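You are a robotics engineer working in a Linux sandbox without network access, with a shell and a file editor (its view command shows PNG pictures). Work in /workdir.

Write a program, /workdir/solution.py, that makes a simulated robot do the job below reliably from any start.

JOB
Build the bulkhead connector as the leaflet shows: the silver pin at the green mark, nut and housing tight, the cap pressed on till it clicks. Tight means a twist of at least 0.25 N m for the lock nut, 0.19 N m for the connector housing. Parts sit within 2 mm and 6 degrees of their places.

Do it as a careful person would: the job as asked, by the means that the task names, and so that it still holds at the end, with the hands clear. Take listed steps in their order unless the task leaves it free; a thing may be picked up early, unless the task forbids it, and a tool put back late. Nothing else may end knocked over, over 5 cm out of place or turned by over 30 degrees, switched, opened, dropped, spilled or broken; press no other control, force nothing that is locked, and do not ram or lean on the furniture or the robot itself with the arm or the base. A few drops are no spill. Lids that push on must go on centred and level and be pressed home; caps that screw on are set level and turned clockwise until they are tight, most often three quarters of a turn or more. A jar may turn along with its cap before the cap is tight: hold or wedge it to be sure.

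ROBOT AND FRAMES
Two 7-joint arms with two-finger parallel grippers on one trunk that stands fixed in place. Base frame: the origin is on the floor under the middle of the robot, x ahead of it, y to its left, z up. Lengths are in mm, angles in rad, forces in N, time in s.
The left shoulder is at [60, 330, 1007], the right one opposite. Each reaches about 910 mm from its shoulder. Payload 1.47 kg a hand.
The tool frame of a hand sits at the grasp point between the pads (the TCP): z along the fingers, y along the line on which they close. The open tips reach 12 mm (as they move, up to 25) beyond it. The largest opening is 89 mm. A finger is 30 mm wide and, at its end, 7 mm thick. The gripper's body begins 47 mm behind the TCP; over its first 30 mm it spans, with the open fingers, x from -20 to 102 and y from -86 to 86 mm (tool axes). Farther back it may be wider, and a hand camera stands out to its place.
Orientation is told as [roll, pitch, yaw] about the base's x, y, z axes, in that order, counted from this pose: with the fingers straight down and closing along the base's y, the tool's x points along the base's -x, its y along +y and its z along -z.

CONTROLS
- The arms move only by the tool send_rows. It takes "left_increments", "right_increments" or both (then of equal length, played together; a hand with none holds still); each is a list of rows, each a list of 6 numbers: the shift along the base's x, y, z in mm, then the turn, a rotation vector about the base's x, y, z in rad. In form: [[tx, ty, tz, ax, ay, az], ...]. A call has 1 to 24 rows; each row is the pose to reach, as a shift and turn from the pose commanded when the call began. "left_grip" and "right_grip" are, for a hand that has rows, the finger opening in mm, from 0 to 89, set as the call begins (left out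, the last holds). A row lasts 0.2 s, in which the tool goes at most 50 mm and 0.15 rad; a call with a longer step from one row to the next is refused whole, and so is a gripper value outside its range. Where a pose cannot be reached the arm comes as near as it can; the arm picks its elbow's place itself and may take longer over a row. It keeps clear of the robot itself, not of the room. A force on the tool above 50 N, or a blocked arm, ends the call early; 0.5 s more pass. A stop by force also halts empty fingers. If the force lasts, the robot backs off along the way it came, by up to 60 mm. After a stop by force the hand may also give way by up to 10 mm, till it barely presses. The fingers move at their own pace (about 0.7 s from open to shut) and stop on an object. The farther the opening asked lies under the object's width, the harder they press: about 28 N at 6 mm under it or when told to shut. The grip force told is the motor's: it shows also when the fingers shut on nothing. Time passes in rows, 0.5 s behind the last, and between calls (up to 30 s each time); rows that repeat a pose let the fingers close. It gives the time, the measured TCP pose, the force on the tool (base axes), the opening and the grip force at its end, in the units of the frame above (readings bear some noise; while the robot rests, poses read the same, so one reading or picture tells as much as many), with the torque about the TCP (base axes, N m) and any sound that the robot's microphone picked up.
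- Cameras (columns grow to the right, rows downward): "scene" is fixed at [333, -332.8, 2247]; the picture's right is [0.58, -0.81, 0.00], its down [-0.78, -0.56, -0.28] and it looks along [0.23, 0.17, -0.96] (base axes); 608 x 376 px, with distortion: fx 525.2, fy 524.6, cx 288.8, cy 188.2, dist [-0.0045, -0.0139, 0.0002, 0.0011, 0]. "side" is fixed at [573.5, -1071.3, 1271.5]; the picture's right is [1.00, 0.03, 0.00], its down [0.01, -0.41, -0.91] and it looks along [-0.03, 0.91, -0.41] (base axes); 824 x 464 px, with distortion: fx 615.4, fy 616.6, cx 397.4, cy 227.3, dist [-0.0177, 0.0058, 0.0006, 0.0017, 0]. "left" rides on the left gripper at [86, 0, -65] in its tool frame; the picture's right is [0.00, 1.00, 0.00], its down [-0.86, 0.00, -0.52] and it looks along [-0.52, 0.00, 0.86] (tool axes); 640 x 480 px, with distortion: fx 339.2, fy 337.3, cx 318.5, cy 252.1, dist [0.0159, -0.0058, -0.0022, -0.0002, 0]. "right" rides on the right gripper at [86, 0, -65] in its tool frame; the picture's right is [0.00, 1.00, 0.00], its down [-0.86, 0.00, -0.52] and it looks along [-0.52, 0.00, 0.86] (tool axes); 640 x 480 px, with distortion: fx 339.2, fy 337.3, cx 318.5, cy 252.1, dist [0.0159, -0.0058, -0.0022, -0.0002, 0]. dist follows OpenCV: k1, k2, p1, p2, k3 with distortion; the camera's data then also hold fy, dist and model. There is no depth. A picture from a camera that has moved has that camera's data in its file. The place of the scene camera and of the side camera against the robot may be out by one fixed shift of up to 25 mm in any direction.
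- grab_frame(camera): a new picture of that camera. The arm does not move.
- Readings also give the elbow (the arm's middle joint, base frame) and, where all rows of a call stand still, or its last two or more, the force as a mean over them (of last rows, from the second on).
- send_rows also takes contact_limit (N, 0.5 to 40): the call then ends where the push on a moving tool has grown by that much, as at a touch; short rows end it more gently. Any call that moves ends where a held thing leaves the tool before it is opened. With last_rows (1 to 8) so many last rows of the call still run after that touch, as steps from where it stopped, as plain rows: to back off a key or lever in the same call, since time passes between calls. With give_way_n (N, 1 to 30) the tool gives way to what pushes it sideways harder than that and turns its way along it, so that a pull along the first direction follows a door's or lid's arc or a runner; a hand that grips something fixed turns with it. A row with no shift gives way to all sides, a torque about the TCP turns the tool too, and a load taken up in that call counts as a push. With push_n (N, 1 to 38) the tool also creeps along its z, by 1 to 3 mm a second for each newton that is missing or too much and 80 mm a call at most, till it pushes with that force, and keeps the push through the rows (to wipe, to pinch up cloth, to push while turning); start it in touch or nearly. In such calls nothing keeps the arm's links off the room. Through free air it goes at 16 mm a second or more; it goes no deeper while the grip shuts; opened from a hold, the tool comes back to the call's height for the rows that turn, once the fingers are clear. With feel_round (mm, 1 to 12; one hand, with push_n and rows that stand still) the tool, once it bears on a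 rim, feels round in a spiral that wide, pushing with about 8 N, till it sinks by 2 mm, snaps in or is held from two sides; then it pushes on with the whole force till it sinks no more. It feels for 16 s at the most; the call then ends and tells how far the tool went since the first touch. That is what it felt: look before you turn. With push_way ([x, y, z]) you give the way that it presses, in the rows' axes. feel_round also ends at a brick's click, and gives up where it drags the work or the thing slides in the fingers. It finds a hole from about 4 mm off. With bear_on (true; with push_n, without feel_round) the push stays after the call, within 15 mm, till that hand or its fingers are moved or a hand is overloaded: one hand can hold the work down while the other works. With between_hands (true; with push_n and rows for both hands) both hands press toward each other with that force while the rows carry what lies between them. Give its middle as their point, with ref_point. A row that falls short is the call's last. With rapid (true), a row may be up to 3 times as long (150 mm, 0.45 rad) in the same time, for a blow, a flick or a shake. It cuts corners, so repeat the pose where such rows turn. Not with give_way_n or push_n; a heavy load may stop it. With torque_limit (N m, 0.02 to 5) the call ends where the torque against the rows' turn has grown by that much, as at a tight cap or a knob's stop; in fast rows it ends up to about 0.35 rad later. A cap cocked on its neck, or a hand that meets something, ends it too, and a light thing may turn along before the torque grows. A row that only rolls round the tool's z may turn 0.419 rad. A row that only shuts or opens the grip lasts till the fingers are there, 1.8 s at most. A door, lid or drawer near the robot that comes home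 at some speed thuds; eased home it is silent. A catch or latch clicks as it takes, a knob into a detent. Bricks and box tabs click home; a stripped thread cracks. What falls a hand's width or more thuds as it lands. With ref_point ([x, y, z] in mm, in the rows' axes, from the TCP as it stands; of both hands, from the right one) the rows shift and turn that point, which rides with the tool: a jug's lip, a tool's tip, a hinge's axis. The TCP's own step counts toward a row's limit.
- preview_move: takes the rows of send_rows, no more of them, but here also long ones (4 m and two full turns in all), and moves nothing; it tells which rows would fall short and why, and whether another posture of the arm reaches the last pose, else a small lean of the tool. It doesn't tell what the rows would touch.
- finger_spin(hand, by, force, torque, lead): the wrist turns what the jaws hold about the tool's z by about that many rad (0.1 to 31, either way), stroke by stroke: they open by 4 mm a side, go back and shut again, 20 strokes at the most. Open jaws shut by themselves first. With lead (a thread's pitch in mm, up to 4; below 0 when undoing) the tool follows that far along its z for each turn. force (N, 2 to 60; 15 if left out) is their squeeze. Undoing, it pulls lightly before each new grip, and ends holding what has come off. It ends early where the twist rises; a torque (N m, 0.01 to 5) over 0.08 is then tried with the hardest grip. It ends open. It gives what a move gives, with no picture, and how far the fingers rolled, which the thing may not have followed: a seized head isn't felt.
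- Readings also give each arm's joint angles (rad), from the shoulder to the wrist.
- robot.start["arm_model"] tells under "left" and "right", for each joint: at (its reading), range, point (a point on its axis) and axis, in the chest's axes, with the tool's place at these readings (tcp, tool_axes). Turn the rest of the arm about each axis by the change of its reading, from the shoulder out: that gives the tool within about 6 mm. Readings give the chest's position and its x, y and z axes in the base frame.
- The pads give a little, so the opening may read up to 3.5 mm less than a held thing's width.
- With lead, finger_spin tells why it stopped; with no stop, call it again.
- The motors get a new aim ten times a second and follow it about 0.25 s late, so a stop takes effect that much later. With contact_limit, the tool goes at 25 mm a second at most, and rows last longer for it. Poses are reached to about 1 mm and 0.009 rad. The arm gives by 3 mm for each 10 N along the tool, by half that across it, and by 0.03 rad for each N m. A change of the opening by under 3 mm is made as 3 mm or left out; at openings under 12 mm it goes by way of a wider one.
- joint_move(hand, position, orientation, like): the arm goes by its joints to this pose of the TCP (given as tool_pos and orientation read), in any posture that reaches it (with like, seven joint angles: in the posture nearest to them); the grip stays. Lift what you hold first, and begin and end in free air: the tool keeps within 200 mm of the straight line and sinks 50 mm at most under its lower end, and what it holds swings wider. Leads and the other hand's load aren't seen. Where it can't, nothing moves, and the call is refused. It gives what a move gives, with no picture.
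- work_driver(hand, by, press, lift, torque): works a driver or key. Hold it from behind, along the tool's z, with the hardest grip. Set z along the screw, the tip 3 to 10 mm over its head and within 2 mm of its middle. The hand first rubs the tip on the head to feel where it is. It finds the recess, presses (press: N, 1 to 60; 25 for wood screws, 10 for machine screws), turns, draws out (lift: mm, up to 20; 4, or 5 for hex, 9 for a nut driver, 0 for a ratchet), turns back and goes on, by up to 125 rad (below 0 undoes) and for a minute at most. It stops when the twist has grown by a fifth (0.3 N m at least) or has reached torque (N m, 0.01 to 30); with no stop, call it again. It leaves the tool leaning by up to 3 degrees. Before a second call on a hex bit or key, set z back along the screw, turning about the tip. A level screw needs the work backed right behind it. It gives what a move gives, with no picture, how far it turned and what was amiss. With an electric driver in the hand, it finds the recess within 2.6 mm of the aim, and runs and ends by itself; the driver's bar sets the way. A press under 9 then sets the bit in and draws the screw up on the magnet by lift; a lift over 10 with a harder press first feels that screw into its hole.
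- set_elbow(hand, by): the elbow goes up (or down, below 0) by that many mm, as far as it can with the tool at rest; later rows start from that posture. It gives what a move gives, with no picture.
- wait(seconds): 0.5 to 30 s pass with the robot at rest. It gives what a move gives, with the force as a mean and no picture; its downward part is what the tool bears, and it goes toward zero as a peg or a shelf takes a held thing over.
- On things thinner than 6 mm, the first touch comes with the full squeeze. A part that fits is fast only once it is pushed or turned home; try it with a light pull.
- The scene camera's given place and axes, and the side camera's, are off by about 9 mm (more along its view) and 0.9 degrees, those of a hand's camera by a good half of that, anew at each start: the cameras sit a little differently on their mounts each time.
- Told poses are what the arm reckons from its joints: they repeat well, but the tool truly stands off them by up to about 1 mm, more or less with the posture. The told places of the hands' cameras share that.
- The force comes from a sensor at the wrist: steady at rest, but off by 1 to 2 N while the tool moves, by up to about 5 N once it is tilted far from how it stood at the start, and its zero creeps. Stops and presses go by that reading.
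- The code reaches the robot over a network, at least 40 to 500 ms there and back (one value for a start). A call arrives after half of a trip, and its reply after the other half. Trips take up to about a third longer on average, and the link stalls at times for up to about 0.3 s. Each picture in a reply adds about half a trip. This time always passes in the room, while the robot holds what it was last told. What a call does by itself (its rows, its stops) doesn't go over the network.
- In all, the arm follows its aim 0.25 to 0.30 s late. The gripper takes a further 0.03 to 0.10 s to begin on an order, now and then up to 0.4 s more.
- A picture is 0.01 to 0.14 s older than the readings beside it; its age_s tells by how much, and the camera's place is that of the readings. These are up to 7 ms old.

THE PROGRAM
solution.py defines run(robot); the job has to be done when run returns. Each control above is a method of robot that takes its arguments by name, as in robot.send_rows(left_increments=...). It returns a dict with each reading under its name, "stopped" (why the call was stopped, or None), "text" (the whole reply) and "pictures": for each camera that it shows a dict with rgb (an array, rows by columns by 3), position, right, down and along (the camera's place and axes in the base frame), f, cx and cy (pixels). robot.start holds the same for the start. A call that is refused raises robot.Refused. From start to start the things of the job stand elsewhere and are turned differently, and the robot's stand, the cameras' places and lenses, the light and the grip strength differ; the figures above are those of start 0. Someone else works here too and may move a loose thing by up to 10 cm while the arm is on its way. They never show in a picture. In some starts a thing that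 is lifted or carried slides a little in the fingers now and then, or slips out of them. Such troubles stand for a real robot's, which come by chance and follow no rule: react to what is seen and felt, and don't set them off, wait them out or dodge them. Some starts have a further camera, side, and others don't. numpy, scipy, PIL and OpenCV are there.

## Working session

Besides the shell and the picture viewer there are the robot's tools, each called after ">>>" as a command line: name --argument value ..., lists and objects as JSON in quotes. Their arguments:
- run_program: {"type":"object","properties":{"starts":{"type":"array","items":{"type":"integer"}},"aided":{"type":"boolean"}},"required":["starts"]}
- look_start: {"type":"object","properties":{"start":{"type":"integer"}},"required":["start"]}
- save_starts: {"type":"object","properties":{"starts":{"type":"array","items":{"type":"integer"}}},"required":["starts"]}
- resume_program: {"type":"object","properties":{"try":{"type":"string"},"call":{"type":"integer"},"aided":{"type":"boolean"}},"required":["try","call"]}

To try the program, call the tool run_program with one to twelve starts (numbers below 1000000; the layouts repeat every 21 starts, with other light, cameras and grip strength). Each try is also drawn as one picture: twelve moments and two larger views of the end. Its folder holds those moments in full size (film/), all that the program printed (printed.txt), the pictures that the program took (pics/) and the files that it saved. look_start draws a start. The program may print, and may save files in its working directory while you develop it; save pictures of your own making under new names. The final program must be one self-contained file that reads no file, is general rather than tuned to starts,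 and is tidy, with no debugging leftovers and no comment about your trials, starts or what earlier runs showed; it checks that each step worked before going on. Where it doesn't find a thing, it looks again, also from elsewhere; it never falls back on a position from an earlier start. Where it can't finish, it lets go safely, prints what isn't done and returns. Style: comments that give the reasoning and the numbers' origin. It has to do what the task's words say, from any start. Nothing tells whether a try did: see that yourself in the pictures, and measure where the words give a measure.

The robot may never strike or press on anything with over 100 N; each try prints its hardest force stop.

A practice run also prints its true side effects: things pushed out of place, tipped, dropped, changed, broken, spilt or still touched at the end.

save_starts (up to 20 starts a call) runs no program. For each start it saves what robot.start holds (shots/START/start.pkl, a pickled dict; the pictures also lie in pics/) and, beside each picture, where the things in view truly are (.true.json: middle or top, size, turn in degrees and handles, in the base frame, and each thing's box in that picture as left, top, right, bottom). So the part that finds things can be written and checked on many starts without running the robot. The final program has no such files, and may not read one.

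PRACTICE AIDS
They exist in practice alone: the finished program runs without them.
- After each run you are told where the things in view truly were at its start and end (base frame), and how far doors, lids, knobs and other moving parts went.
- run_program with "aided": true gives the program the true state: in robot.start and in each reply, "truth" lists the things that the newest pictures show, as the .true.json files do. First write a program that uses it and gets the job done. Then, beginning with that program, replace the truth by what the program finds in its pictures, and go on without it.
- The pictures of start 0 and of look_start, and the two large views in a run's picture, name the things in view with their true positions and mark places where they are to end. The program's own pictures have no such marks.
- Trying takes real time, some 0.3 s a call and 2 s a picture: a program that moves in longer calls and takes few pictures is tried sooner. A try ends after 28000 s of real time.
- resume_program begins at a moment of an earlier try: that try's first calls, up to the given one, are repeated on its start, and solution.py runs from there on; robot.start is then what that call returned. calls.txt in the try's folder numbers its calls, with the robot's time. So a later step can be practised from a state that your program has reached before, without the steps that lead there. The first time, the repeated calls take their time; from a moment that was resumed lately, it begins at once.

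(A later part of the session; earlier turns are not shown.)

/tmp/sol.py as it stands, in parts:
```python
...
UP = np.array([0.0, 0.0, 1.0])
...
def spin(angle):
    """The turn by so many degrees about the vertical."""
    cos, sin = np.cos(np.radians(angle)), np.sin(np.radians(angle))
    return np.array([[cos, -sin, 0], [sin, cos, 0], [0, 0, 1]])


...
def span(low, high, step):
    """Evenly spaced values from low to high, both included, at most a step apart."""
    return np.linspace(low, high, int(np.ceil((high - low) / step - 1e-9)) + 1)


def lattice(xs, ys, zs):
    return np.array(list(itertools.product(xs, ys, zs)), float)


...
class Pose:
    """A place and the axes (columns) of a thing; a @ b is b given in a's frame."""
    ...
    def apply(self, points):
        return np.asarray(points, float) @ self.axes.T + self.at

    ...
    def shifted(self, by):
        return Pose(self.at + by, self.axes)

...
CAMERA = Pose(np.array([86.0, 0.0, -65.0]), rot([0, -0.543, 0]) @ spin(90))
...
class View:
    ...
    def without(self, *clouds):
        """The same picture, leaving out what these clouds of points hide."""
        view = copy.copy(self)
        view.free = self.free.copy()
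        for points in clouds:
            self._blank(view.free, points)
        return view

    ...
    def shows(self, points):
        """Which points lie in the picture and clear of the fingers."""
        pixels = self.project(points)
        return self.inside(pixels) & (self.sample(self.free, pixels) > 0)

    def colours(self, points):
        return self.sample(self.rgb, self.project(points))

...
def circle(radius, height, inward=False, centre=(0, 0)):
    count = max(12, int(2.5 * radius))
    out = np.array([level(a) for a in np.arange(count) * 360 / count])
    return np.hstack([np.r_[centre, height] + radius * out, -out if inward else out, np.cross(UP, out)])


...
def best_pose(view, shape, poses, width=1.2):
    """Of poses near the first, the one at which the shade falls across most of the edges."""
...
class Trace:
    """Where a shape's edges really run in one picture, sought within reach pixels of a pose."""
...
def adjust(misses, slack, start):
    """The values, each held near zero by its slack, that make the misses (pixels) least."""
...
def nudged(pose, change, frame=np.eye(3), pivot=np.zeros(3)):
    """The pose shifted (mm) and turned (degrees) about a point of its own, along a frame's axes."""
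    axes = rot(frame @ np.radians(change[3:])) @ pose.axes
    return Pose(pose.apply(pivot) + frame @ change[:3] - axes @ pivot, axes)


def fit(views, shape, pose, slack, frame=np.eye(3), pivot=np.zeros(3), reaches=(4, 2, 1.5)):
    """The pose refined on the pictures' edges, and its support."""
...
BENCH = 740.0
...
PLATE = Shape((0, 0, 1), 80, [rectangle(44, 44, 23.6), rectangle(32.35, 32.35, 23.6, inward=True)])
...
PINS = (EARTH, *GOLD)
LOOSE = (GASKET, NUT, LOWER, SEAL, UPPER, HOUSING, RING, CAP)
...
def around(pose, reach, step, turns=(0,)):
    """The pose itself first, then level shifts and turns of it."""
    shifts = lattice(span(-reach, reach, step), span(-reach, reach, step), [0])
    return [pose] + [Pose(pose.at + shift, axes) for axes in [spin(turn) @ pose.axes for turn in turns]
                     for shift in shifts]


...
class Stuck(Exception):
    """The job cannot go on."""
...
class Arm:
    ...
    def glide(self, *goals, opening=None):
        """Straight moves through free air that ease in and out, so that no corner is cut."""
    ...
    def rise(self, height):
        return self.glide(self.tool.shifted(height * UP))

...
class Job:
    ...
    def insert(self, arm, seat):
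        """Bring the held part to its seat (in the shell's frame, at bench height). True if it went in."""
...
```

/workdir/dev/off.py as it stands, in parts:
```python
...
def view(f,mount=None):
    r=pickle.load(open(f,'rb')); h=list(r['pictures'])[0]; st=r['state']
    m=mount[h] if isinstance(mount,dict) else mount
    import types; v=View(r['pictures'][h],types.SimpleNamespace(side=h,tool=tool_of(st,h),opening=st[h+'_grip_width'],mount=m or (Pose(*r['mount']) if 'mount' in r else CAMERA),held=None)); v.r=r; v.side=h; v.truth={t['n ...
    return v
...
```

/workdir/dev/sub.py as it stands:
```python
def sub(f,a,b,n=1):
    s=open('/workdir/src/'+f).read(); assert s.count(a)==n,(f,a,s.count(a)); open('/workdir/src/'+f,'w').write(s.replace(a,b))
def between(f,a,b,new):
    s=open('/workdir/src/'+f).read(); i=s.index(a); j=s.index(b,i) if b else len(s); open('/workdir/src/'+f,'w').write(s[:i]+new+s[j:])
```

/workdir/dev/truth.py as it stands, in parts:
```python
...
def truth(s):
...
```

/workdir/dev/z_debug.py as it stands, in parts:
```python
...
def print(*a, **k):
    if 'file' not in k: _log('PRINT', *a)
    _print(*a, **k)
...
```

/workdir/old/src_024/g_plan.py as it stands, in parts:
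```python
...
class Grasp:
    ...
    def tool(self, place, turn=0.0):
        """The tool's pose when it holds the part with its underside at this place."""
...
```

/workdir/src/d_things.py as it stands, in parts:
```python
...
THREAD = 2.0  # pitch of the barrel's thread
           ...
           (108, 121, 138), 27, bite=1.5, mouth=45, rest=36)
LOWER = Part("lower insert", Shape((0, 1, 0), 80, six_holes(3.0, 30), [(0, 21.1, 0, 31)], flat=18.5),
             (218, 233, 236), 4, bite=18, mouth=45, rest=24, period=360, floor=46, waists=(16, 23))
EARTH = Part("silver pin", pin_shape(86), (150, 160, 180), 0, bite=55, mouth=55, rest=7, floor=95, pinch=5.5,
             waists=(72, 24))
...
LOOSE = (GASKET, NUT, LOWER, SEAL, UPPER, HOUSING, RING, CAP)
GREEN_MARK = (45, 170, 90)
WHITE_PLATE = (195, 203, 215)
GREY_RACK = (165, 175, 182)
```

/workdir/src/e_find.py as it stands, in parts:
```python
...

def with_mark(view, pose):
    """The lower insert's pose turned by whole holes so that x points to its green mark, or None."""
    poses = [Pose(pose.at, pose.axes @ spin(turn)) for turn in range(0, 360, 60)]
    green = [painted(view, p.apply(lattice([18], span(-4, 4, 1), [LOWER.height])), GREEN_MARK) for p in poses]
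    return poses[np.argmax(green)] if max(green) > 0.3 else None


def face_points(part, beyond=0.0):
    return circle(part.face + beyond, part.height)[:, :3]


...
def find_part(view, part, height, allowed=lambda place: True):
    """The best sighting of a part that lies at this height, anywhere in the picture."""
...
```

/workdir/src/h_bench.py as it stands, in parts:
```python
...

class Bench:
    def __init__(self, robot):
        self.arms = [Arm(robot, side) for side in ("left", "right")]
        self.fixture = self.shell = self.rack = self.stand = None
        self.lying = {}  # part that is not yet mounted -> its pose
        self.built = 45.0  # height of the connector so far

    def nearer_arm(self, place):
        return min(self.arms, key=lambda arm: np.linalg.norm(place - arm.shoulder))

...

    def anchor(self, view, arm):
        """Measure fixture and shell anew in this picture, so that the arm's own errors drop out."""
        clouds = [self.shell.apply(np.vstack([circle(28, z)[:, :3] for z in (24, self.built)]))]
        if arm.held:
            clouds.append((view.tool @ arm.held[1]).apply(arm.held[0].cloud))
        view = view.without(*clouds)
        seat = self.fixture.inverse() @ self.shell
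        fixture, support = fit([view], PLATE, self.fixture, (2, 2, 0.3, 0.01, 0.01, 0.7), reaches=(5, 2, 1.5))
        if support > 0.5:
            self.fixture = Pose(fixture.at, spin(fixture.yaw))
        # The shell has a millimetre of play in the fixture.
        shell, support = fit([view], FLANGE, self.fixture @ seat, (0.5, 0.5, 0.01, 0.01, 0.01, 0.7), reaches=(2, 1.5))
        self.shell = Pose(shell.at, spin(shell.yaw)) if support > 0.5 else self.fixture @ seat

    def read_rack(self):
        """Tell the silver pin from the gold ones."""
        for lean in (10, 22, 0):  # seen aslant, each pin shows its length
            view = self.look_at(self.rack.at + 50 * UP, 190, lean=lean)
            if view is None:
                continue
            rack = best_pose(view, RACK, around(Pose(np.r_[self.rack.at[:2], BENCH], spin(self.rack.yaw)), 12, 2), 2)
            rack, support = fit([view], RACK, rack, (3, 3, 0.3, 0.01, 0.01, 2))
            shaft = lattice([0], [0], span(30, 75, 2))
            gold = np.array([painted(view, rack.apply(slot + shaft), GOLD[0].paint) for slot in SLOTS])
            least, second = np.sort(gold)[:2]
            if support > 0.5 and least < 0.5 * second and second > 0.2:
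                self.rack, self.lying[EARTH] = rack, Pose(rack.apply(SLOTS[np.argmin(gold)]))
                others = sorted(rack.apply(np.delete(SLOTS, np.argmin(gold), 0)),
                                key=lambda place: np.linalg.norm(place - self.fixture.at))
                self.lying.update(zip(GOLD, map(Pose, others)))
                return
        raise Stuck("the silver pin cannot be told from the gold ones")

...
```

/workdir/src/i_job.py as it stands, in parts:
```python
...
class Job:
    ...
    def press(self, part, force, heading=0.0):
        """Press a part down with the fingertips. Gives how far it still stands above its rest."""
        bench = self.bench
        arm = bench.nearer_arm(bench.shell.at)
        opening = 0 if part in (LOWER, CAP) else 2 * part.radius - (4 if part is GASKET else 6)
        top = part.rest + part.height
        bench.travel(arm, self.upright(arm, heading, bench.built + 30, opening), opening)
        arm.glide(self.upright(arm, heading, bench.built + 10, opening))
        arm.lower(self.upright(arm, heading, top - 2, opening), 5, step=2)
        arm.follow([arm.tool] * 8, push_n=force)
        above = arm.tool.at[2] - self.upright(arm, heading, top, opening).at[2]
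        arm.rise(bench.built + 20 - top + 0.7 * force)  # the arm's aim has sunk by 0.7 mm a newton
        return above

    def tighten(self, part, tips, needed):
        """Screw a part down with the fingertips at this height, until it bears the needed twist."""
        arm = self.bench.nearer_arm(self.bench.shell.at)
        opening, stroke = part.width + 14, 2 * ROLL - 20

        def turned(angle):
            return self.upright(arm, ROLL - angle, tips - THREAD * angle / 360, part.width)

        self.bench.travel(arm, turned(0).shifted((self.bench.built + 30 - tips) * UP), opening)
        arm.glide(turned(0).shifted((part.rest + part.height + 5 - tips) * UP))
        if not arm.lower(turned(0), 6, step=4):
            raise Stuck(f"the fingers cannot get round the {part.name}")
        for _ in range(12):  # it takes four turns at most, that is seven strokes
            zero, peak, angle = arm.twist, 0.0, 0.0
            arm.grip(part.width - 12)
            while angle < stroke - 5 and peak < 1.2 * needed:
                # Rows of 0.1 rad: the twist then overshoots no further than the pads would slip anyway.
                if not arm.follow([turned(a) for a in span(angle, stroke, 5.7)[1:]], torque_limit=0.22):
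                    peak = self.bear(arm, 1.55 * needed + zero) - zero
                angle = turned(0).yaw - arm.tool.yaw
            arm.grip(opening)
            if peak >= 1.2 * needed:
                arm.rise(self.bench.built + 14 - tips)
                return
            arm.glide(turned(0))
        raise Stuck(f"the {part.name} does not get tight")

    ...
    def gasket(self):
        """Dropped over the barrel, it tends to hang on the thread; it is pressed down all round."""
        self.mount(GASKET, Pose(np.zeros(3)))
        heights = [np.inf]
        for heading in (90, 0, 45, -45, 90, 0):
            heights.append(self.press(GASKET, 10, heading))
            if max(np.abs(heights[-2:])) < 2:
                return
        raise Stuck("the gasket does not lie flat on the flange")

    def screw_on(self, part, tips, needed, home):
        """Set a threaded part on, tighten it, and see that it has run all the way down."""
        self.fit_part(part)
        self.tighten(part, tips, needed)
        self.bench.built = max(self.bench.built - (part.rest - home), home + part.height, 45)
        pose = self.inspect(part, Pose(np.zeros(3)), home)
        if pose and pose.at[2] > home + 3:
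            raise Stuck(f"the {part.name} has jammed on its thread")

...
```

```bash
cd /workdir && cat > dev/ex16.py <<'E'
import sys; sys.path.insert(0,'/workdir/dev')
from off import *
from multiprocessing import Pool
def calib(views,fixture,variant):
    arm=views[0].arm
    for v in views: v.arm=arm
    arm.mount=CAMERA; traces=[]
    for v in views:
        pose=best_pose(v,PLATE,around(fixture,27,3),width=3); pose,s=fit([v],PLATE,pose,(5,5,10,1,1,2))
        if s>.5: traces.append(Trace(v,PLATE,pose,2))
    fixture=Pose(np.r_[fixture.at[:2],BENCH],spin(fixture.yaw)); n=len(traces)
    zs,pv,pr,ms=variant
    def misses(values):
        arm.mount=nudged(CAMERA,values[:6]); plate=nudged(fixture,np.r_[values[6:9],0,0,values[9]])
        return np.concatenate([t.misses(nudged(plate,values[10+6*k:16+6*k]) if pv else plate) for k,t in enumerate(traces)])
    slack=np.array([ms,ms,ms,ms/10,ms/10,ms/10,15,15,zs,2]+([pv]*3+[pr]*3)*n*bool(pv))
    rough=least_squares(lambda sc:np.r_[misses(sc*slack),sc],np.zeros(len(slack))).x*slack
    values=adjust(misses,slack,rough)
    return nudged(CAMERA,values[:6]),values
VAR=[(1,0,0,10),(.01,0,0,10),(.5,.4,.2,5),(.3,.3,.1,5),(.5,.6,.5,5),(.01,.4,.2,5)]
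def job(a):
    r,side=a
    fs=sorted(glob.glob(r+'/v*.pkl')); cal=fs[4:9] if side=='left' else fs[9:14]
    views=[view(f) for f in cal]
    if any(v.side!=side for v in views): return None
    t=[v.truth['connector shell']['centre'] for v in views if 'connector shell' in v.truth]
    true=np.r_[np.round(np.array(t[0][:2])/5)*5,740]
    later=[v for v in map(view,[f for f in fs[14:] if 'insert.pkl' in f]) if v.side==side]
    out=[]
    for var in VAR:
        m,val=calib(views,Pose(true),var); errs=[]
        for v in later:
            v.arm.mount=m; sh=Pose(*v.r['bench']['shell'])
            cl=[sh.apply(np.vstack([circle(28,z)[:,:3] for z in (24,v.r['built'])]))]
            if v.r['held']: cl.append((v.tool@Pose(*v.r['held'][1:])).apply({p.name:p for p in LOOSE+PINS}[v.r['held'][0]].cloud))
            p,s=fit([v.without(*cl)],PLATE,Pose(true),(2,2,.3,.01,.01,.7),reaches=(5,2,1.5))
            if s>.5: errs.append(p.at-true)
        out.append((np.array(errs).reshape(-1,3),val[:10]))
    return a,out
if __name__=='__main__':
    runs=[r for r in sorted(glob.glob('runs/02[3-5]*')) if len(glob.glob(r+'/v*.pkl'))>17]
    res=[x for x in Pool(8).map(job,[(r,s) for r in runs for s in('left','right')]) if x]
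    for a,out in res:
        if len(out[0][0]): print(a[0][5:],a[1][0],len(out[0][0]),*[e.mean(0).round(1) for e,_ in out])
    for k,var in enumerate(VAR):
        e=np.array([o[k][0].mean(0) for _,o in res if len(o[k][0])]); print(var,'mean',e.mean(0),'rms',np.sqrt((e**2).mean(0)))
E
nproc; time OMP_NUM_THREADS=1 python dev/ex16.py
```

```text
2
023_start2 l 7 [ 0.1  0.5 -0.3] [ 0.1  0.5 -0.3] [ 0.1  0.6 -0. ] [0.1 0.6 0. ] [ 0.1  0.7 -0. ] [ 0.1  0.6 -0. ]
023_start2 r 14 [ 0.2  0.2 -0.5] [ 0.2  0.2 -0.1] [ 0.1  0.2 -0.2] [ 0.1  0.2 -0.1] [ 0.1  0.2 -0.2] [ 0.1  0.2 -0.1]
023_start3 l 6 [ 0.5  0.3 -0.1] [ 0.6  0.3 -0.2] [0.3 0.4 0.1] [0.3 0.4 0.1] [0.3 0.5 0. ] [0.3 0.4 0. ]
023_start3 r 16 [ 0.6 -0.9 -0.4] [ 0.6 -0.9 -0.3] [ 0.6 -0.8 -0.1] [ 0.7 -0.9 -0.1] [ 0.6 -0.8 -0.2] [ 0.6 -0.8 -0.1]
024_start0 l 5 [-0.   0.1 -0.6] [-0.1  0.  -0.2] [-0.3 -0.1 -0.2] [-0.3 -0.1 -0.1] [-0.3 -0.  -0.2] [-0.3 -0.1 -0.1]
024_start0 r 13 [ 0.   0.2 -0.5] [ 0.   0.2 -0.2] [-0.1  0.3 -0.3] [-0.1  0.3 -0.2] [-0.2  0.3 -0.3] [-0.1  0.3 -0.2]
024_start1 l 8 [ 0.1 -0.4 -0.6] [ 0.  -0.4 -0.4] [-0.1 -0.2 -0.2] [-0.1 -0.2 -0.2] [ 0.  -0.3 -0.2] [-0.1 -0.2 -0.2]
024_start1 r 9 [ 0.3 -0.3 -0.3] [ 0.3 -0.3 -0.1] [ 0.3 -0.2 -0. ] [ 0.3 -0.2  0. ] [ 0.3 -0.2 -0.1] [ 0.3 -0.2 -0. ]
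024_start4 l 8 [ 0.5 -0.4 -0.1] [ 0.5 -0.4 -0.1] [ 0.5 -0.4 -0.1] [ 0.5 -0.4 -0. ] [ 0.5 -0.4 -0.2] [ 0.5 -0.4 -0.1]
024_start4 r 9 [-0.  -0.   0.1] [-0.  -0.  -0.2] [-0.   0.1 -0.1] [ 0.   0.1 -0. ] [-0.   0.  -0.1] [-0.   0.1 -0. ]
024_start5 l 10 [ 0.4 -0.2 -0.7] [ 0.4 -0.2 -0.4] [ 0.3 -0.2 -0.3] [ 0.3 -0.2 -0.2] [ 0.3 -0.3 -0.3] [ 0.3 -0.2 -0.2]
024_start5 r 6 [ 0.3 -0.5 -0. ] [ 0.3 -0.5 -0.1] [ 0.3 -0.5 -0.1] [ 0.3 -0.5 -0. ] [ 0.3 -0.5 -0.1] [ 0.3 -0.5 -0.1]
024_start7 l 3 [ 0.5 -0.1 -0.4] [ 0.5 -0.1 -0.2] [ 0.2 -0.1 -0.2] [ 0.2 -0.1 -0.2] [ 0.2 -0.1 -0.3] [ 0.2 -0.1 -0.2]
024_start8 l 8 [ 0.7  1.5 -0.2] [ 0.7  1.5 -0.1] [0.6 1.4 0. ] [0.6 1.4 0.1] [ 0.6  1.3 -0. ] [0.6 1.4 0.1]
024_start8 r 10 [0.7 0.6 0.6] [ 0.7  0.7 -0.3] [ 0.7  0.6 -0. ] [ 0.7  0.6 -0. ] [ 0.6  0.7 -0.1] [ 0.7  0.6 -0.1]
024_start9 l 4 [ 0.1  0.6 -1. ] [ 0.1  0.7 -0.4] [ 0.1  0.7 -0.1] [ 0.1  0.7 -0.1] [ 0.   0.7 -0.1] [ 0.1  0.7 -0.1]
024_start9 r 11 [-0.3 -0.6 -0.2] [-0.3 -0.6 -0.2] [-0.2 -0.5 -0.2] [-0.2 -0.6 -0.1] [-0.2 -0.5 -0.2] [-0.2 -0.5 -0.1]
025_start10 l 4 [ 0.5  1.4 -0.8] [ 0.5  1.4 -0.3] [ 0.4  1.4 -0.2] [ 0.5  1.4 -0.1] [ 0.3  1.5 -0.2] [ 0.4  1.4 -0.1]
025_start10 r 11 [-1.2  0.5 -0.5] [-1.2  0.5 -0.4] [-1.1  0.6 -0.2] [-1.1  0.6 -0.1] [-1.2  0.6 -0.2] [-1.1  0.6 -0.2]
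025_start11 l 1 [-0.4  0.3 -0.5] [-0.4  0.3 -0.5] [-0.7  0.4 -0.4] [-0.7  0.4 -0.3] [-0.8  0.5 -0.5] [-0.7  0.4 -0.3]
025_start11 r 1 [-0.   1.3  0.1] [-0.   1.3  0. ] [0.2 1.3 0.2] [0.2 1.2 0.2] [0.2 1.3 0.2] [0.2 1.2 0.2]
025_start12 l 6 [ 0.4  0.5 -0.3] [ 0.4  0.5 -0.3] [ 0.5  0.4 -0.1] [ 0.6  0.3 -0. ] [ 0.4  0.4 -0.1] [ 0.5  0.3 -0. ]
025_start12 r 10 [ 0.1  0.1 -0.4] [ 0.1  0.1 -0.1] [ 0.1  0.2 -0.1] [ 0.1  0.1 -0.1] [ 0.   0.2 -0.1] [ 0.1  0.2 -0.1]
025_start14 l 5 [-0.2  0.6 -0.1] [-0.2  0.6 -0.2] [-0.2  0.4 -0.2] [-0.2  0.4 -0.1] [-0.3  0.4 -0.2] [-0.2  0.4 -0.1]
025_start14 r 10 [ 0.7  0.2 -0.2] [ 0.7  0.2 -0.3] [ 0.8  0.3 -0.2] [ 0.8  0.2 -0.2] [ 0.7  0.3 -0.3] [ 0.8  0.2 -0.2]
025_start6 l 2 [-1.2  1.7 -1.3] [-1.3  1.6 -0.2] [-0.5  1.3 -0.1] [-0.5  1.3 -0.1] [-0.5  1.3 -0.1] [-0.5  1.3 -0.1]
(1, 0, 0, 10) mean [ 0.13  0.27 -0.37] rms [0.51 0.69 0.53]
(0.01, 0, 0, 10) mean [ 0.12  0.27 -0.24] rms [0.51 0.69 0.27]
(0.5, 0.4, 0.2, 5) mean [ 0.11  0.28 -0.12] rms [0.45 0.66 0.17]
(0.3, 0.3, 0.1, 5) mean [ 0.12  0.28 -0.08] rms [0.45 0.66 0.13]
(0.5, 0.6, 0.5, 5) mean [ 0.08  0.3  -0.16] rms [0.45 0.67 0.21]
(0.01, 0.4, 0.2, 5) mean [ 0.11  0.28 -0.09] rms [0.45 0.66 0.13]
real	0m55.685s
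user	1m47.585s
sys	0m1.356s
```

```bash
cd /workdir && cat > /tmp/e.py <<'E'
import sys; sys.path.insert(0,'/workdir/dev')
from sub import *
between('e_find.py','def with_mark','def face_points','''def with_mark(view, pose):
    """The lower insert's pose turned by whole holes so that x points to its green mark, or None."""
    poses = [Pose(pose.at, pose.axes @ spin(turn)) for turn in range(0, 360, 60)]
    mark = lattice([16.5, 18], span(-5, 5, 1), [LOWER.height])
    green = np.array([view.colours(p.apply(mark)).mean(axis=0) @ [-0.5, 1, -0.5] for p in poses])
    second, most = np.sort(green - np.median(green))[-2:]
    return poses[np.argmax(green)] if most > max(15, 2 * second) else None


''')
sub('d_things.py','GREEN_MARK = (45, 170, 90)\n','')
between('h_bench.py','        def misses(values):','    def anchor','''        def plate(values):
            return nudged(self.fixture, np.r_[values[6:9], 0, 0, values[9]])

        def misses(values):
            arm.mount = nudged(CAMERA, values[:6])
            return np.concatenate([trace.misses(nudged(plate(values), error))
                                   for trace, error in zip(traces, values[10:].reshape(-1, 6))])

        # Unknown are the camera's mount, the plate's place and the arm's own small error at each view.
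        slack = np.array([5, 5, 5, 0.5, 0.5, 0.5] + [15, 15, 0.3, 2] + [0.3, 0.3, 0.3, 0.1, 0.1, 0.1] * len(traces))
        self.fixture = on_bench(self.fixture)
        rough = least_squares(lambda scaled: np.r_[misses(scaled * slack), scaled], 0 * slack).x * slack
        values = adjust(misses, slack, rough)
        if np.median(np.abs(misses(values))) > 0.6:
            raise Stuck(f"the {arm.side} camera cannot be calibrated")
        self.fixture = self.shell = on_bench(plate(values))

''')
sub('h_bench.py','''        if support > 0.5:
            self.fixture = Pose(fixture.at, spin(fixture.yaw))''','''        if support > 0.5:
            self.fixture = on_bench(fixture)''')
sub('h_bench.py','self.shell = Pose(shell.at, spin(shell.yaw)) if','self.shell = on_bench(shell) if')
sub('h_bench.py','around(Pose(np.r_[self.rack.at[:2], BENCH], spin(self.rack.yaw)), 12, 2)','around(on_bench(self.rack), 12, 2)')
sub('h_bench.py','self.rack, self.lying[EARTH] = rack, Pose(','self.rack, self.lying[EARTH] = on_bench(rack), Pose(')
sub('h_bench.py','''class Bench:
''','''def on_bench(pose):
    """The pose without the tilt and the height that a fit may have given it."""
    return Pose(np.r_[pose.at[:2], BENCH], spin(pose.yaw))


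class Bench:
''')
sub('i_job.py','''        arm.rise(bench.built + 20 - top + 0.7 * force)  # the arm's aim has sunk by 0.7 mm a newton
''','''        # The arm's aim has sunk by 0.7 mm a newton. Spread fingers open, lest they take the part along.
        arm.glide(arm.tool.shifted((bench.built + 20 - top + 0.7 * force) * UP), opening=1.15 * opening)
''')
sub('i_job.py','''        """Screw a part down with the fingertips at this height, until it bears the needed twist."""''','''        """Screw a part down, fingertips at this height, until it bears the needed twist. Gives the turns."""''')
sub('i_job.py','''        for _ in range(12):  # it takes four turns at most, that is seven strokes
''','''        for strokes in range(12):  # it takes four turns at most, that is seven strokes
''')
sub('i_job.py','''                arm.rise(self.bench.built + 14 - tips)
                return
''','''                arm.rise(self.bench.built + 14 - tips)
                return (strokes * stroke + angle) / 360
''')
sub('i_job.py','''            if max(np.abs(heights[-2:])) < 2:''','''            if max(heights[-2:]) < 2:''')
between('i_job.py','        self.tighten(part, tips, needed)','    def nut','''        travel = THREAD * self.tighten(part, tips, needed)
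        self.bench.built = max(self.bench.built - travel, home + part.height, 45)
        if part.rest - travel > home + 1:
            raise Stuck(f"the {part.name} has jammed on its thread")

''')
E
python /tmp/e.py && dev/build.sh && cat > /tmp/a.py <<'E'
import sys; sys.path.insert(0,'/workdir/dev')
from off import *
n=0
for f in sorted(glob.glob('runs/02[45]*/v00[1-4]*.pkl')+glob.glob('runs/025_start13/v01[5-9]*.pkl')):
    v=view(f); t=v.truth.get('lower insert')
    if not t: continue
    last=[g for g in sorted(glob.glob(os.path.dirname(f)+'/v*.pkl'))[14:]]
    for g in last:
        w=view(g)
        if w.side==v.side: v.arm.mount=w.arm.mount; break
    else: continue
    p=Pose(np.r_[t['centre'][:2],740],spin(t['yaw']))
    if not v.shows(p.apply(face_points(LOWER,17))).all(): continue
    p,s=fit([v],LOWER.shape,p,(3,3,.01,.01,.01,5))
    mark=lattice([16.5,18],span(-5,5,1),[31]); g=np.array([v.colours(Pose(p.at,p.axes@spin(a)).apply(mark)).mean(0)@[-.5,1,-.5] for a in range(0,360,60)])
    print(f[5:22],round(s,2),(g-np.median(g)).round(),round(find_part(v,LOWER,740)[0],2))
E
python /tmp/a.py
```

```text
1446 solution.py
024_start0/v003_s 0.97 [57. -0.  0.  0. -0. -0.] 0.97
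024_start0/v004_s 0.95 [61. -0. -0. -0.  0.  0.] 0.95
024_start1/v002_s 0.97 [66. -1. -0. -0.  0.  0.] 0.97
024_start1/v003_s 0.99 [54.  0. -0. -0. -0.  0.] 0.99
024_start1/v004_s 0.96 [60. -0. -0.  0.  0. -0.] 0.96
024_start4/v001_s 0.89 [64.  0.  0. -0. -0. -1.] 0.89
024_start4/v002_s 0.96 [62. -0.  1. -1. -1.  0.] 0.96
024_start4/v003_s 0.98 [54. -0. -0.  0. -0.  0.] 0.98
024_start5/v001_s 0.95 [61. -0.  0.  0. -0. -0.] 0.95
024_start5/v002_s 0.99 [61. -0. -0.  0. -1.  0.] 0.99
024_start5/v003_s 0.95 [58.  0.  0. -0. -0. -0.] 0.95
024_start7/v001_s 0.97 [52.  0.  0. -0. -1. -1.] 0.97
024_start7/v002_s 0.9 [58.  0. -0.  0. -1. -1.] 0.9
024_start8/v001_s 1.0 [63.  0.  0. -0. -0. -1.] 1.0
024_start9/v003_s 0.99 [61.  0.  0. -1. -1. -0.] 0.99
025_start10/v001_ 0.9 [58. -0.  0.  0. -1. -0.] 0.9
025_start10/v002_ 0.92 [59. -0.  0.  0. -0. -1.] 0.92
025_start10/v003_ 0.99 [60. -0.  0. -0. -0.  0.] 0.99
025_start11/v001_ 0.9 [62.  0.  0. -0. -1. -0.] 0.9
025_start11/v002_ 0.95 [60. -0.  0. -0. -0.  0.] 0.95
025_start11/v003_ 0.97 [60. -0. -0. -0.  0.  0.] 0.97
025_start12/v002_ 0.92 [67. -0.  0. -0. -1.  0.] 0.92
025_start12/v003_ 0.95 [63.  0. -0.  0. -1. -0.] 0.95
025_start12/v004_ 0.99 [64. -0.  0. -0. -0.  0.] 1.0
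025_start13/v002_ 0.87 [55.  0. -0. -0. -1.  0.] 0.87
025_start13/v003_ 0.95 [52.  0. -1. -0.  1. -0.] 0.95
025_start13/v015_ 0.97 [53.  1. -1. -1.  0. -0.] 0.97
025_start13/v017_ 1.0 [54. -0. -0.  0.  0. -0.] 1.0
025_start13/v019_ 0.91 [51.  0.  0. -0. -1. -1.] 0.9
025_start14/v002_ 0.96 [62. -0.  0.  0. -0. -0.] 0.96
025_start6/v001_s 0.89 [65. -0.  0.  0. -0. -0.] 0.89
025_start6/v002_s 0.97 [61.  0. -0.  0. -1. -0.] 0.97
```

>>> run_program --starts '[6,13,15,16,17,18,19,20]' --aided true

```text
start 6: the program ran to its end; ended at 431 s after 176 calls; force stops 0; side effects: bk insert on the floor; picture: runs/026_start6/film.png
truly, at the start (base frame, mm): flange gasket middle [715.0, 220.0, 756.0], turned -90.0 degrees; lower insert middle [605.0, 66.0, 755.0], turned -57.0 degrees; earth pin middle [735.0, -135.0, 787.0], turned -90.0 degrees; contact pin middle [735.0, -171.0, 785.0], turned -90.0 degrees; contact pin middle [695.0, -99.0, 785.0], turned -90.0 degrees; contact pin middle [695.0, -135.0, 785.0], turned -90.0 degrees; contact pin middle [695.0, -171.0, 785.0], turned -90.0 degrees; contact pin middle [735.0, -99.0, 785.0], turned -90.0 degrees; seal disc middle [857.0, 191.0, 744.0], turned -61.0 degrees; upper insert middle [598.0, 183.0, 747.0], turned -17.0 degrees; coding ring middle [644.0, -252.0, 745.0], turned 110.0 degrees; lock nut middle [783.0, 324.0, 745.0], turned 39.0 degrees; connector housing middle [870.0, 100.0, 770.0], turned 67.0 degrees; dust cap middle [738.0, -287.0, 747.0], turned -37.0 degrees
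truly, at the end (base frame, mm): flange gasket middle [715.0, 50.0, 766.0], turned -112.0 degrees; lower insert middle [176.0, 296.0, 16.0], turned -97.0 degrees; earth pin middle [735.0, -135.0, 787.0], turned -90.0 degrees; contact pin middle [735.0, -171.0, 785.0], turned -90.0 degrees; contact pin middle [695.0, -99.0, 785.0], turned -90.0 degrees; contact pin middle [695.0, -135.0, 785.0], turned -90.0 degrees; contact pin middle [695.0, -171.0, 785.0], turned -90.0 degrees; contact pin middle [735.0, -99.0, 785.0], turned -90.0 degrees; seal disc middle [857.0, 191.0, 744.0], turned -61.0 degrees; upper insert middle [598.0, 183.0, 747.0], turned -17.0 degrees; coding ring middle [644.0, -252.0, 745.0], turned 110.0 degrees; lock nut middle [715.0, 50.0, 772.0], turned 12.0 degrees; connector housing middle [870.0, 100.0, 770.0], turned 67.0 degrees; dust cap middle [738.0, -287.0, 747.0], turned -37.0 degrees
the gasket slipped out of the fingers; looking again
the lower insert slipped out of the fingers; looking again
Stopped: the lower insert is lost. Not done: lower insert, pins, seal disc, upper insert, housing, coding ring, cap.

start 13: the program ran to its end; ended at 830 s after 358 calls; force stops 0; side effects: none; picture: runs/026_start13/film.png
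truly, at the start (base frame, mm): flange gasket middle [665.0, 120.0, 756.0], turned -90.0 degrees; lower insert middle [574.0, -208.0, 755.0], turned -1.0 degrees; earth pin middle [685.0, -235.0, 787.0], turned -90.0 degrees; contact pin middle [685.0, -271.0, 785.0], turned -90.0 degrees; contact pin middle [645.0, -199.0, 785.0], turned -90.0 degrees; contact pin middle [645.0, -235.0, 785.0], turned -90.0 degrees; contact pin middle [645.0, -271.0, 785.0], turned -90.0 degrees; contact pin middle [685.0, -199.0, 785.0], turned -90.0 degrees; seal disc middle [559.0, 171.0, 744.0], turned -79.0 degrees; upper insert middle [749.0, 37.0, 747.0], turned -140.0 degrees; coding ring middle [568.0, -322.0, 745.0], turned 90.0 degrees; lock nut middle [559.0, 50.0, 745.0], turned 175.0 degrees; connector housing middle [792.0, -122.0, 770.0], turned -119.0 degrees; dust cap middle [702.0, -409.0, 747.0], turned -138.0 degrees; connector shell middle [665.0, -50.0, 763.0], turned -90.0 degrees
truly, at the end (base frame, mm): flange gasket middle [666.0, -50.0, 766.0], turned -94.0 degrees; lower insert middle [666.0, -49.0, 779.0], turned -90.0 degrees; earth pin middle [665.0, -62.0, 790.0], turned -91.0 degrees; contact pin middle [675.0, -43.0, 788.0], turned -60.0 degrees; contact pin middle [654.0, -56.0, 788.0], turned -60.0 degrees; contact pin middle [665.0, -37.0, 788.0], turned -90.0 degrees; contact pin middle [675.0, -56.0, 788.0], turned -61.0 degrees; contact pin middle [654.0, -43.0, 788.0], turned -30.0 degrees; seal disc middle [665.0, -50.0, 800.0], turned -90.0 degrees; upper insert middle [664.0, -50.0, 811.0], turned -150.0 degrees; coding ring middle [665.0, -50.0, 819.0], turned 163.0 degrees; lock nut middle [665.0, -50.0, 772.0], turned 125.0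 degrees; connector housing middle [665.0, -50.0, 808.0], turned -103.0 degrees; dust cap middle [665.0, -50.0, 835.0], turned -86.0 degrees

start 15: the program ran to its end; ended at 141 s after 47 calls; force stops 0; side effects: none; picture: runs/026_start15/film.png
truly, at the start (base frame, mm): flange gasket middle [667.0, 221.0, 756.0], turned -96.0 degrees; lower insert middle [547.0, 290.0, 755.0], turned -18.0 degrees; earth pin middle [685.0, -135.0, 787.0], turned -90.0 degrees; contact pin middle [685.0, -171.0, 785.0], turned -90.0 degrees; contact pin middle [645.0, -99.0, 785.0], turned -90.0 degrees; contact pin middle [645.0, -135.0, 785.0], turned -90.0 degrees; contact pin middle [645.0, -171.0, 785.0], turned -90.0 degrees; contact pin middle [685.0, -99.0, 785.0], turned -90.0 degrees; seal disc middle [763.0, 41.0, 744.0], turned -123.0 degrees; upper insert middle [554.0, 79.0, 747.0], turned -143.0 degrees; coding ring middle [790.0, -223.0, 745.0], turned -21.0 degrees; lock nut middle [630.0, 419.0, 745.0], turned 115.0 degrees; connector housing middle [760.0, -51.0, 770.0], turned -64.0 degrees; dust cap middle [616.0, -282.0, 747.0], turned -117.0 degrees; connector shell middle [665.0, 50.0, 763.0], turned -90.0 degrees
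truly, at the end (base frame, mm): flange gasket middle [670.0, 104.0, 764.0], turned -93.0 degrees; lower insert middle [547.0, 290.0, 755.0], turned -18.0 degrees; earth pin middle [685.0, -135.0, 787.0], turned -90.0 degrees; contact pin middle [685.0, -171.0, 785.0], turned -90.0 degrees; contact pin middle [645.0, -99.0, 785.0], turned -90.0 degrees; contact pin middle [645.0, -135.0, 785.0], turned -90.0 degrees; contact pin middle [645.0, -171.0, 785.0], turned -90.0 degrees; contact pin middle [685.0, -99.0, 785.0], turned -90.0 degrees; seal disc middle [763.0, 41.0, 744.0], turned -123.0 degrees; upper insert middle [554.0, 79.0, 747.0], turned -143.0 degrees; coding ring middle [790.0, -223.0, 745.0], turned -21.0 degrees; lock nut middle [630.0, 419.0, 745.0], turned 115.0 degrees; connector housing middle [760.0, -51.0, 770.0], turned -64.0 degrees; dust cap middle [616.0, -282.0, 747.0], turned -117.0 degrees
the gasket slipped out of the fingers; looking again
Stopped: there is no clear way to take the gasket. Not done: gasket, lock nut, lower insert, pins, seal disc, upper insert, housing, coding ring, cap.

start 16: the program ran to its end; ended at 868 s after 361 calls; force stops 0; side effects: none; picture: runs/026_start16/film.png
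truly, at the start (base frame, mm): flange gasket middle [665.0, 170.0, 756.0], turned -90.0 degrees; lower insert middle [562.0, 339.0, 755.0], turned 175.0 degrees; earth pin middle [685.0, -185.0, 787.0], turned -90.0 degrees; contact pin middle [685.0, -221.0, 785.0], turned -90.0 degrees; contact pin middle [645.0, -149.0, 785.0], turned -90.0 degrees; contact pin middle [645.0, -185.0, 785.0], turned -90.0 degrees; contact pin middle [645.0, -221.0, 785.0], turned -90.0 degrees; contact pin middle [685.0, -149.0, 785.0], turned -90.0 degrees; seal disc middle [759.0, 208.0, 744.0], turned -157.0 degrees; upper insert middle [737.0, 80.0, 747.0], turned 156.0 degrees; coding ring middle [566.0, -228.0, 745.0], turned -157.0 degrees; lock nut middle [681.0, 298.0, 745.0], turned 82.0 degrees; connector housing middle [746.0, -89.0, 770.0], turned -174.0 degrees; dust cap middle [782.0, -271.0, 747.0], turned 61.0 degrees; connector shell middle [665.0, 0.0, 763.0], turned -90.0 degrees
truly, at the end (base frame, mm): flange gasket middle [665.0, 0.0, 766.0], turned -97.0 degrees; lower insert middle [666.0, 0.0, 779.0], turned -90.0 degrees; earth pin middle [664.0, -12.0, 790.0], turned -90.0 degrees; contact pin middle [675.0, -6.0, 788.0], turned -23.0 degrees; contact pin middle [653.0, 6.0, 788.0], turned -90.0 degrees; contact pin middle [664.0, 13.0, 788.0], turned -88.0 degrees; contact pin middle [675.0, 6.0, 788.0], turned -65.0 degrees; contact pin middle [653.0, -6.0, 788.0], turned -85.0 degrees; seal disc middle [664.0, 0.0, 800.0], turned -149.0 degrees; upper insert middle [664.0, 0.0, 811.0], turned 91.0 degrees; coding ring middle [664.0, 0.0, 819.0], turned -90.0 degrees; lock nut middle [665.0, 0.0, 772.0], turned 19.0 degrees; connector housing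 middle [665.0, 0.0, 808.0], turned -138.0 degrees; dust cap middle [665.0, 0.0, 836.0], turned 85.0 degrees

start 17: the program ran to its end; ended at 364 s after 137 calls; force stops 0; side effects: bk insert is still touched; picture: runs/026_start17/film.png
truly, at the start (base frame, mm): flange gasket middle [665.0, 170.0, 756.0], turned -90.0 degrees; lower insert middle [558.0, 227.0, 755.0], turned 96.0 degrees; earth pin middle [685.0, -185.0, 787.0], turned -90.0 degrees; contact pin middle [685.0, -221.0, 785.0], turned -90.0 degrees; contact pin middle [645.0, -149.0, 785.0], turned -90.0 degrees; contact pin middle [645.0, -185.0, 785.0], turned -90.0 degrees; contact pin middle [645.0, -221.0, 785.0], turned -90.0 degrees; contact pin middle [685.0, -149.0, 785.0], turned -90.0 degrees; seal disc middle [572.0, -60.0, 744.0], turned -118.0 degrees; upper insert middle [753.0, 183.0, 747.0], turned 18.0 degrees; coding ring middle [871.0, -284.0, 745.0], turned 154.0 degrees; lock nut middle [577.0, 135.0, 745.0], turned -153.0 degrees; connector housing middle [784.0, -29.0, 770.0], turned -103.0 degrees; dust cap middle [731.0, -416.0, 747.0], turned -109.0 degrees; connector shell middle [665.0, 0.0, 763.0], turned -90.0 degrees
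truly, at the end (base frame, mm): flange gasket middle [665.0, 0.0, 766.0], turned -90.0 degrees; lower insert middle [488.0, 399.0, 971.0], turned -132.0 degrees; earth pin middle [685.0, -185.0, 787.0], turned -90.0 degrees; contact pin middle [685.0, -221.0, 785.0], turned -90.0 degrees; contact pin middle [645.0, -149.0, 785.0], turned -90.0 degrees; contact pin middle [645.0, -185.0, 785.0], turned -90.0 degrees; contact pin middle [645.0, -221.0, 785.0], turned -90.0 degrees; contact pin middle [685.0, -149.0, 785.0], turned -90.0 degrees; seal disc middle [572.0, -60.0, 744.0], turned -118.0 degrees; upper insert middle [753.0, 183.0, 747.0], turned 18.0 degrees; coding ring middle [871.0, -284.0, 745.0], turned 154.0 degrees; lock nut middle [665.0, 0.0, 772.0], turned -174.0 degrees; connector housing middle [784.0, -29.0, 770.0], turned -103.0 degrees; dust cap middle [731.0, -416.0, 747.0], turned -109.0 degrees
Stopped: it found no way there; nothing moved. Not done: lower insert, pins, seal disc, upper insert, housing, coding ring, cap.

start 18: the program ran to its end; ended at 819 s after 359 calls; force stops 0; side effects: none; picture: runs/026_start18/film.png
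truly, at the start (base frame, mm): flange gasket middle [665.0, 170.0, 756.0], turned -90.0 degrees; lower insert middle [553.0, -73.0, 755.0], turned 76.0 degrees; earth pin middle [685.0, -185.0, 787.0], turned -90.0 degrees; contact pin middle [685.0, -221.0, 785.0], turned -90.0 degrees; contact pin middle [645.0, -149.0, 785.0], turned -90.0 degrees; contact pin middle [645.0, -185.0, 785.0], turned -90.0 degrees; contact pin middle [645.0, -221.0, 785.0], turned -90.0 degrees; contact pin middle [685.0, -149.0, 785.0], turned -90.0 degrees; seal disc middle [595.0, 286.0, 744.0], turned 72.0 degrees; upper insert middle [753.0, 155.0, 747.0], turned -1.0 degrees; coding ring middle [836.0, -324.0, 745.0], turned 28.0 degrees; lock nut middle [675.0, 279.0, 745.0], turned -119.0 degrees; connector housing middle [828.0, 84.0, 770.0], turned 34.0 degrees; dust cap middle [767.0, -219.0, 747.0], turned -120.0 degrees; connector shell middle [665.0, 0.0, 763.0], turned -90.0 degrees
truly, at the end (base frame, mm): flange gasket middle [665.0, 0.0, 766.0], turned -92.0 degrees; lower insert middle [666.0, 0.0, 779.0], turned -90.0 degrees; earth pin middle [665.0, -12.0, 790.0], turned -90.0 degrees; contact pin middle [676.0, 6.0, 788.0], turned -61.0 degrees; contact pin middle [654.0, -6.0, 788.0], turned -61.0 degrees; contact pin middle [665.0, 13.0, 788.0], turned -91.0 degrees; contact pin middle [676.0, -6.0, 788.0], turned -30.0 degrees; contact pin middle [654.0, 7.0, 788.0], turned -58.0 degrees; seal disc middle [665.0, 1.0, 800.0], turned 89.0 degrees; upper insert middle [665.0, 0.0, 811.0], turned -31.0 degrees; coding ring middle [665.0, 1.0, 819.0], turned 56.0 degrees; lock nut middle [665.0, 0.0, 772.0], turned 178.0 degrees; connector housing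 middle [665.0, 0.0, 808.0], turned 71.0 degrees; dust cap middle [665.0, 0.0, 835.0], turned -101.0 degrees

start 19: the program ran to its end; ended at 173 s after 82 calls; force stops 0; side effects: none; picture: runs/026_start19/film.png
truly, at the start (base frame, mm): flange gasket middle [665.0, 270.0, 756.0], turned -90.0 degrees; lower insert middle [803.0, 274.0, 755.0], turned -130.0 degrees; earth pin middle [685.0, -85.0, 787.0], turned -90.0 degrees; contact pin middle [685.0, -121.0, 785.0], turned -90.0 degrees; contact pin middle [645.0, -49.0, 785.0], turned -90.0 degrees; contact pin middle [645.0, -85.0, 785.0], turned -90.0 degrees; contact pin middle [645.0, -121.0, 785.0], turned -90.0 degrees; contact pin middle [685.0, -49.0, 785.0], turned -90.0 degrees; seal disc middle [723.0, 396.0, 744.0], turned 143.0 degrees; upper insert middle [566.0, 265.0, 747.0], turned -149.0 degrees; coding ring middle [577.0, 36.0, 745.0], turned -8.0 degrees; lock nut middle [612.0, 398.0, 745.0], turned 76.0 degrees; connector housing middle [804.0, 20.0, 770.0], turned -73.0 degrees; dust cap middle [830.0, -136.0, 747.0], turned 7.0 degrees; connector shell middle [665.0, 100.0, 763.0], turned -90.0 degrees
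truly, at the end (base frame, mm): flange gasket middle [649.0, 262.0, 754.0], turned -141.0 degrees; lower insert middle [803.0, 274.0, 755.0], turned -130.0 degrees; earth pin middle [685.0, -85.0, 787.0], turned -90.0 degrees; contact pin middle [685.0, -121.0, 785.0], turned -90.0 degrees; contact pin middle [645.0, -49.0, 785.0], turned -90.0 degrees; contact pin middle [645.0, -85.0, 785.0], turned -90.0 degrees; contact pin middle [645.0, -121.0, 785.0], turned -90.0 degrees; contact pin middle [685.0, -49.0, 785.0], turned -90.0 degrees; seal disc middle [723.0, 396.0, 744.0], turned 143.0 degrees; upper insert middle [566.0, 265.0, 747.0], turned -149.0 degrees; coding ring middle [577.0, 36.0, 745.0], turned -8.0 degrees; lock nut middle [612.0, 398.0, 745.0], turned 76.0 degrees; connector housing middle [804.0, 20.0, 770.0], turned -73.0 degrees; dust cap middle [830.0, -136.0, 747.0], turned 7.0 degrees; connector shell middle [665.0, 100.0, 763.0], turned -90.0 degrees
the gasket slipped out of the fingers; looking again
the gasket is not where it was; looking again
the gasket is not where it was; looking again
the gasket is not where it was; looking again
the gasket is not where it was; looking again
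the gasket is not where it was; looking again
the gasket is not where it was; looking again
the gasket is not where it was; looking again
the gasket is not where it was; looking again
the gasket is not where it was; looking again
Stopped: the gasket could not be fitted. Not done: gasket, lock nut, lower insert, pins, seal disc, upper insert, housing, coding ring, cap.

start 20: the program ran to its end; ended at 183 s after 82 calls; force stops 0; side effects: none; picture: runs/026_start20/film.png
truly, at the start (base frame, mm): flange gasket middle [665.0, 70.0, 756.0], turned -90.0 degrees; lower insert middle [894.0, 84.0, 755.0], turned -4.0 degrees; earth pin middle [685.0, -285.0, 787.0], turned -90.0 degrees; contact pin middle [685.0, -321.0, 785.0], turned -90.0 degrees; contact pin middle [645.0, -249.0, 785.0], turned -90.0 degrees; contact pin middle [645.0, -285.0, 785.0], turned -90.0 degrees; contact pin middle [645.0, -321.0, 785.0], turned -90.0 degrees; contact pin middle [685.0, -249.0, 785.0], turned -90.0 degrees; seal disc middle [790.0, -43.0, 744.0], turned 123.0 degrees; upper insert middle [748.0, 260.0, 747.0], turned -128.0 degrees; coding ring middle [567.0, -203.0, 745.0], turned 12.0 degrees; lock nut middle [590.0, 171.0, 745.0], turned 28.0 degrees; connector housing middle [783.0, -229.0, 770.0], turned -66.0 degrees; dust cap middle [729.0, -392.0, 747.0], turned -49.0 degrees; connector shell middle [665.0, -100.0, 763.0], turned -90.0 degrees
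truly, at the end (base frame, mm): flange gasket middle [673.0, 81.0, 754.0], turned -91.0 degrees; lower insert middle [894.0, 84.0, 755.0], turned -4.0 degrees; earth pin middle [685.0, -285.0, 787.0], turned -90.0 degrees; contact pin middle [685.0, -321.0, 785.0], turned -90.0 degrees; contact pin middle [645.0, -249.0, 785.0], turned -90.0 degrees; contact pin middle [645.0, -285.0, 785.0], turned -90.0 degrees; contact pin middle [645.0, -321.0, 785.0], turned -90.0 degrees; contact pin middle [685.0, -249.0, 785.0], turned -90.0 degrees; seal disc middle [790.0, -43.0, 744.0], turned 123.0 degrees; upper insert middle [748.0, 260.0, 747.0], turned -128.0 degrees; coding ring middle [567.0, -203.0, 745.0], turned 12.0 degrees; lock nut middle [590.0, 171.0, 745.0], turned 28.0 degrees; connector housing middle [783.0, -229.0, 770.0], turned -66.0 degrees; dust cap middle [729.0, -392.0, 747.0], turned -49.0 degrees; connector shell middle [665.0, -100.0, 763.0], turned -90.0 degrees
the gasket slipped out of the fingers; looking again
the gasket is not where it was; looking again
the gasket is not where it was; looking again
the gasket is not where it was; looking again
the gasket is not where it was; looking again
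the gasket is not where it was; looking again
the gasket is not where it was; looking again
the gasket is not where it was; looking again
the gasket is not where it was; looking again
the gasket is not where it was; looking again
Stopped: the gasket could not be fitted. Not done: gasket, lock nut, lower insert, pins, seal disc, upper insert, housing, coding ring, cap.
```

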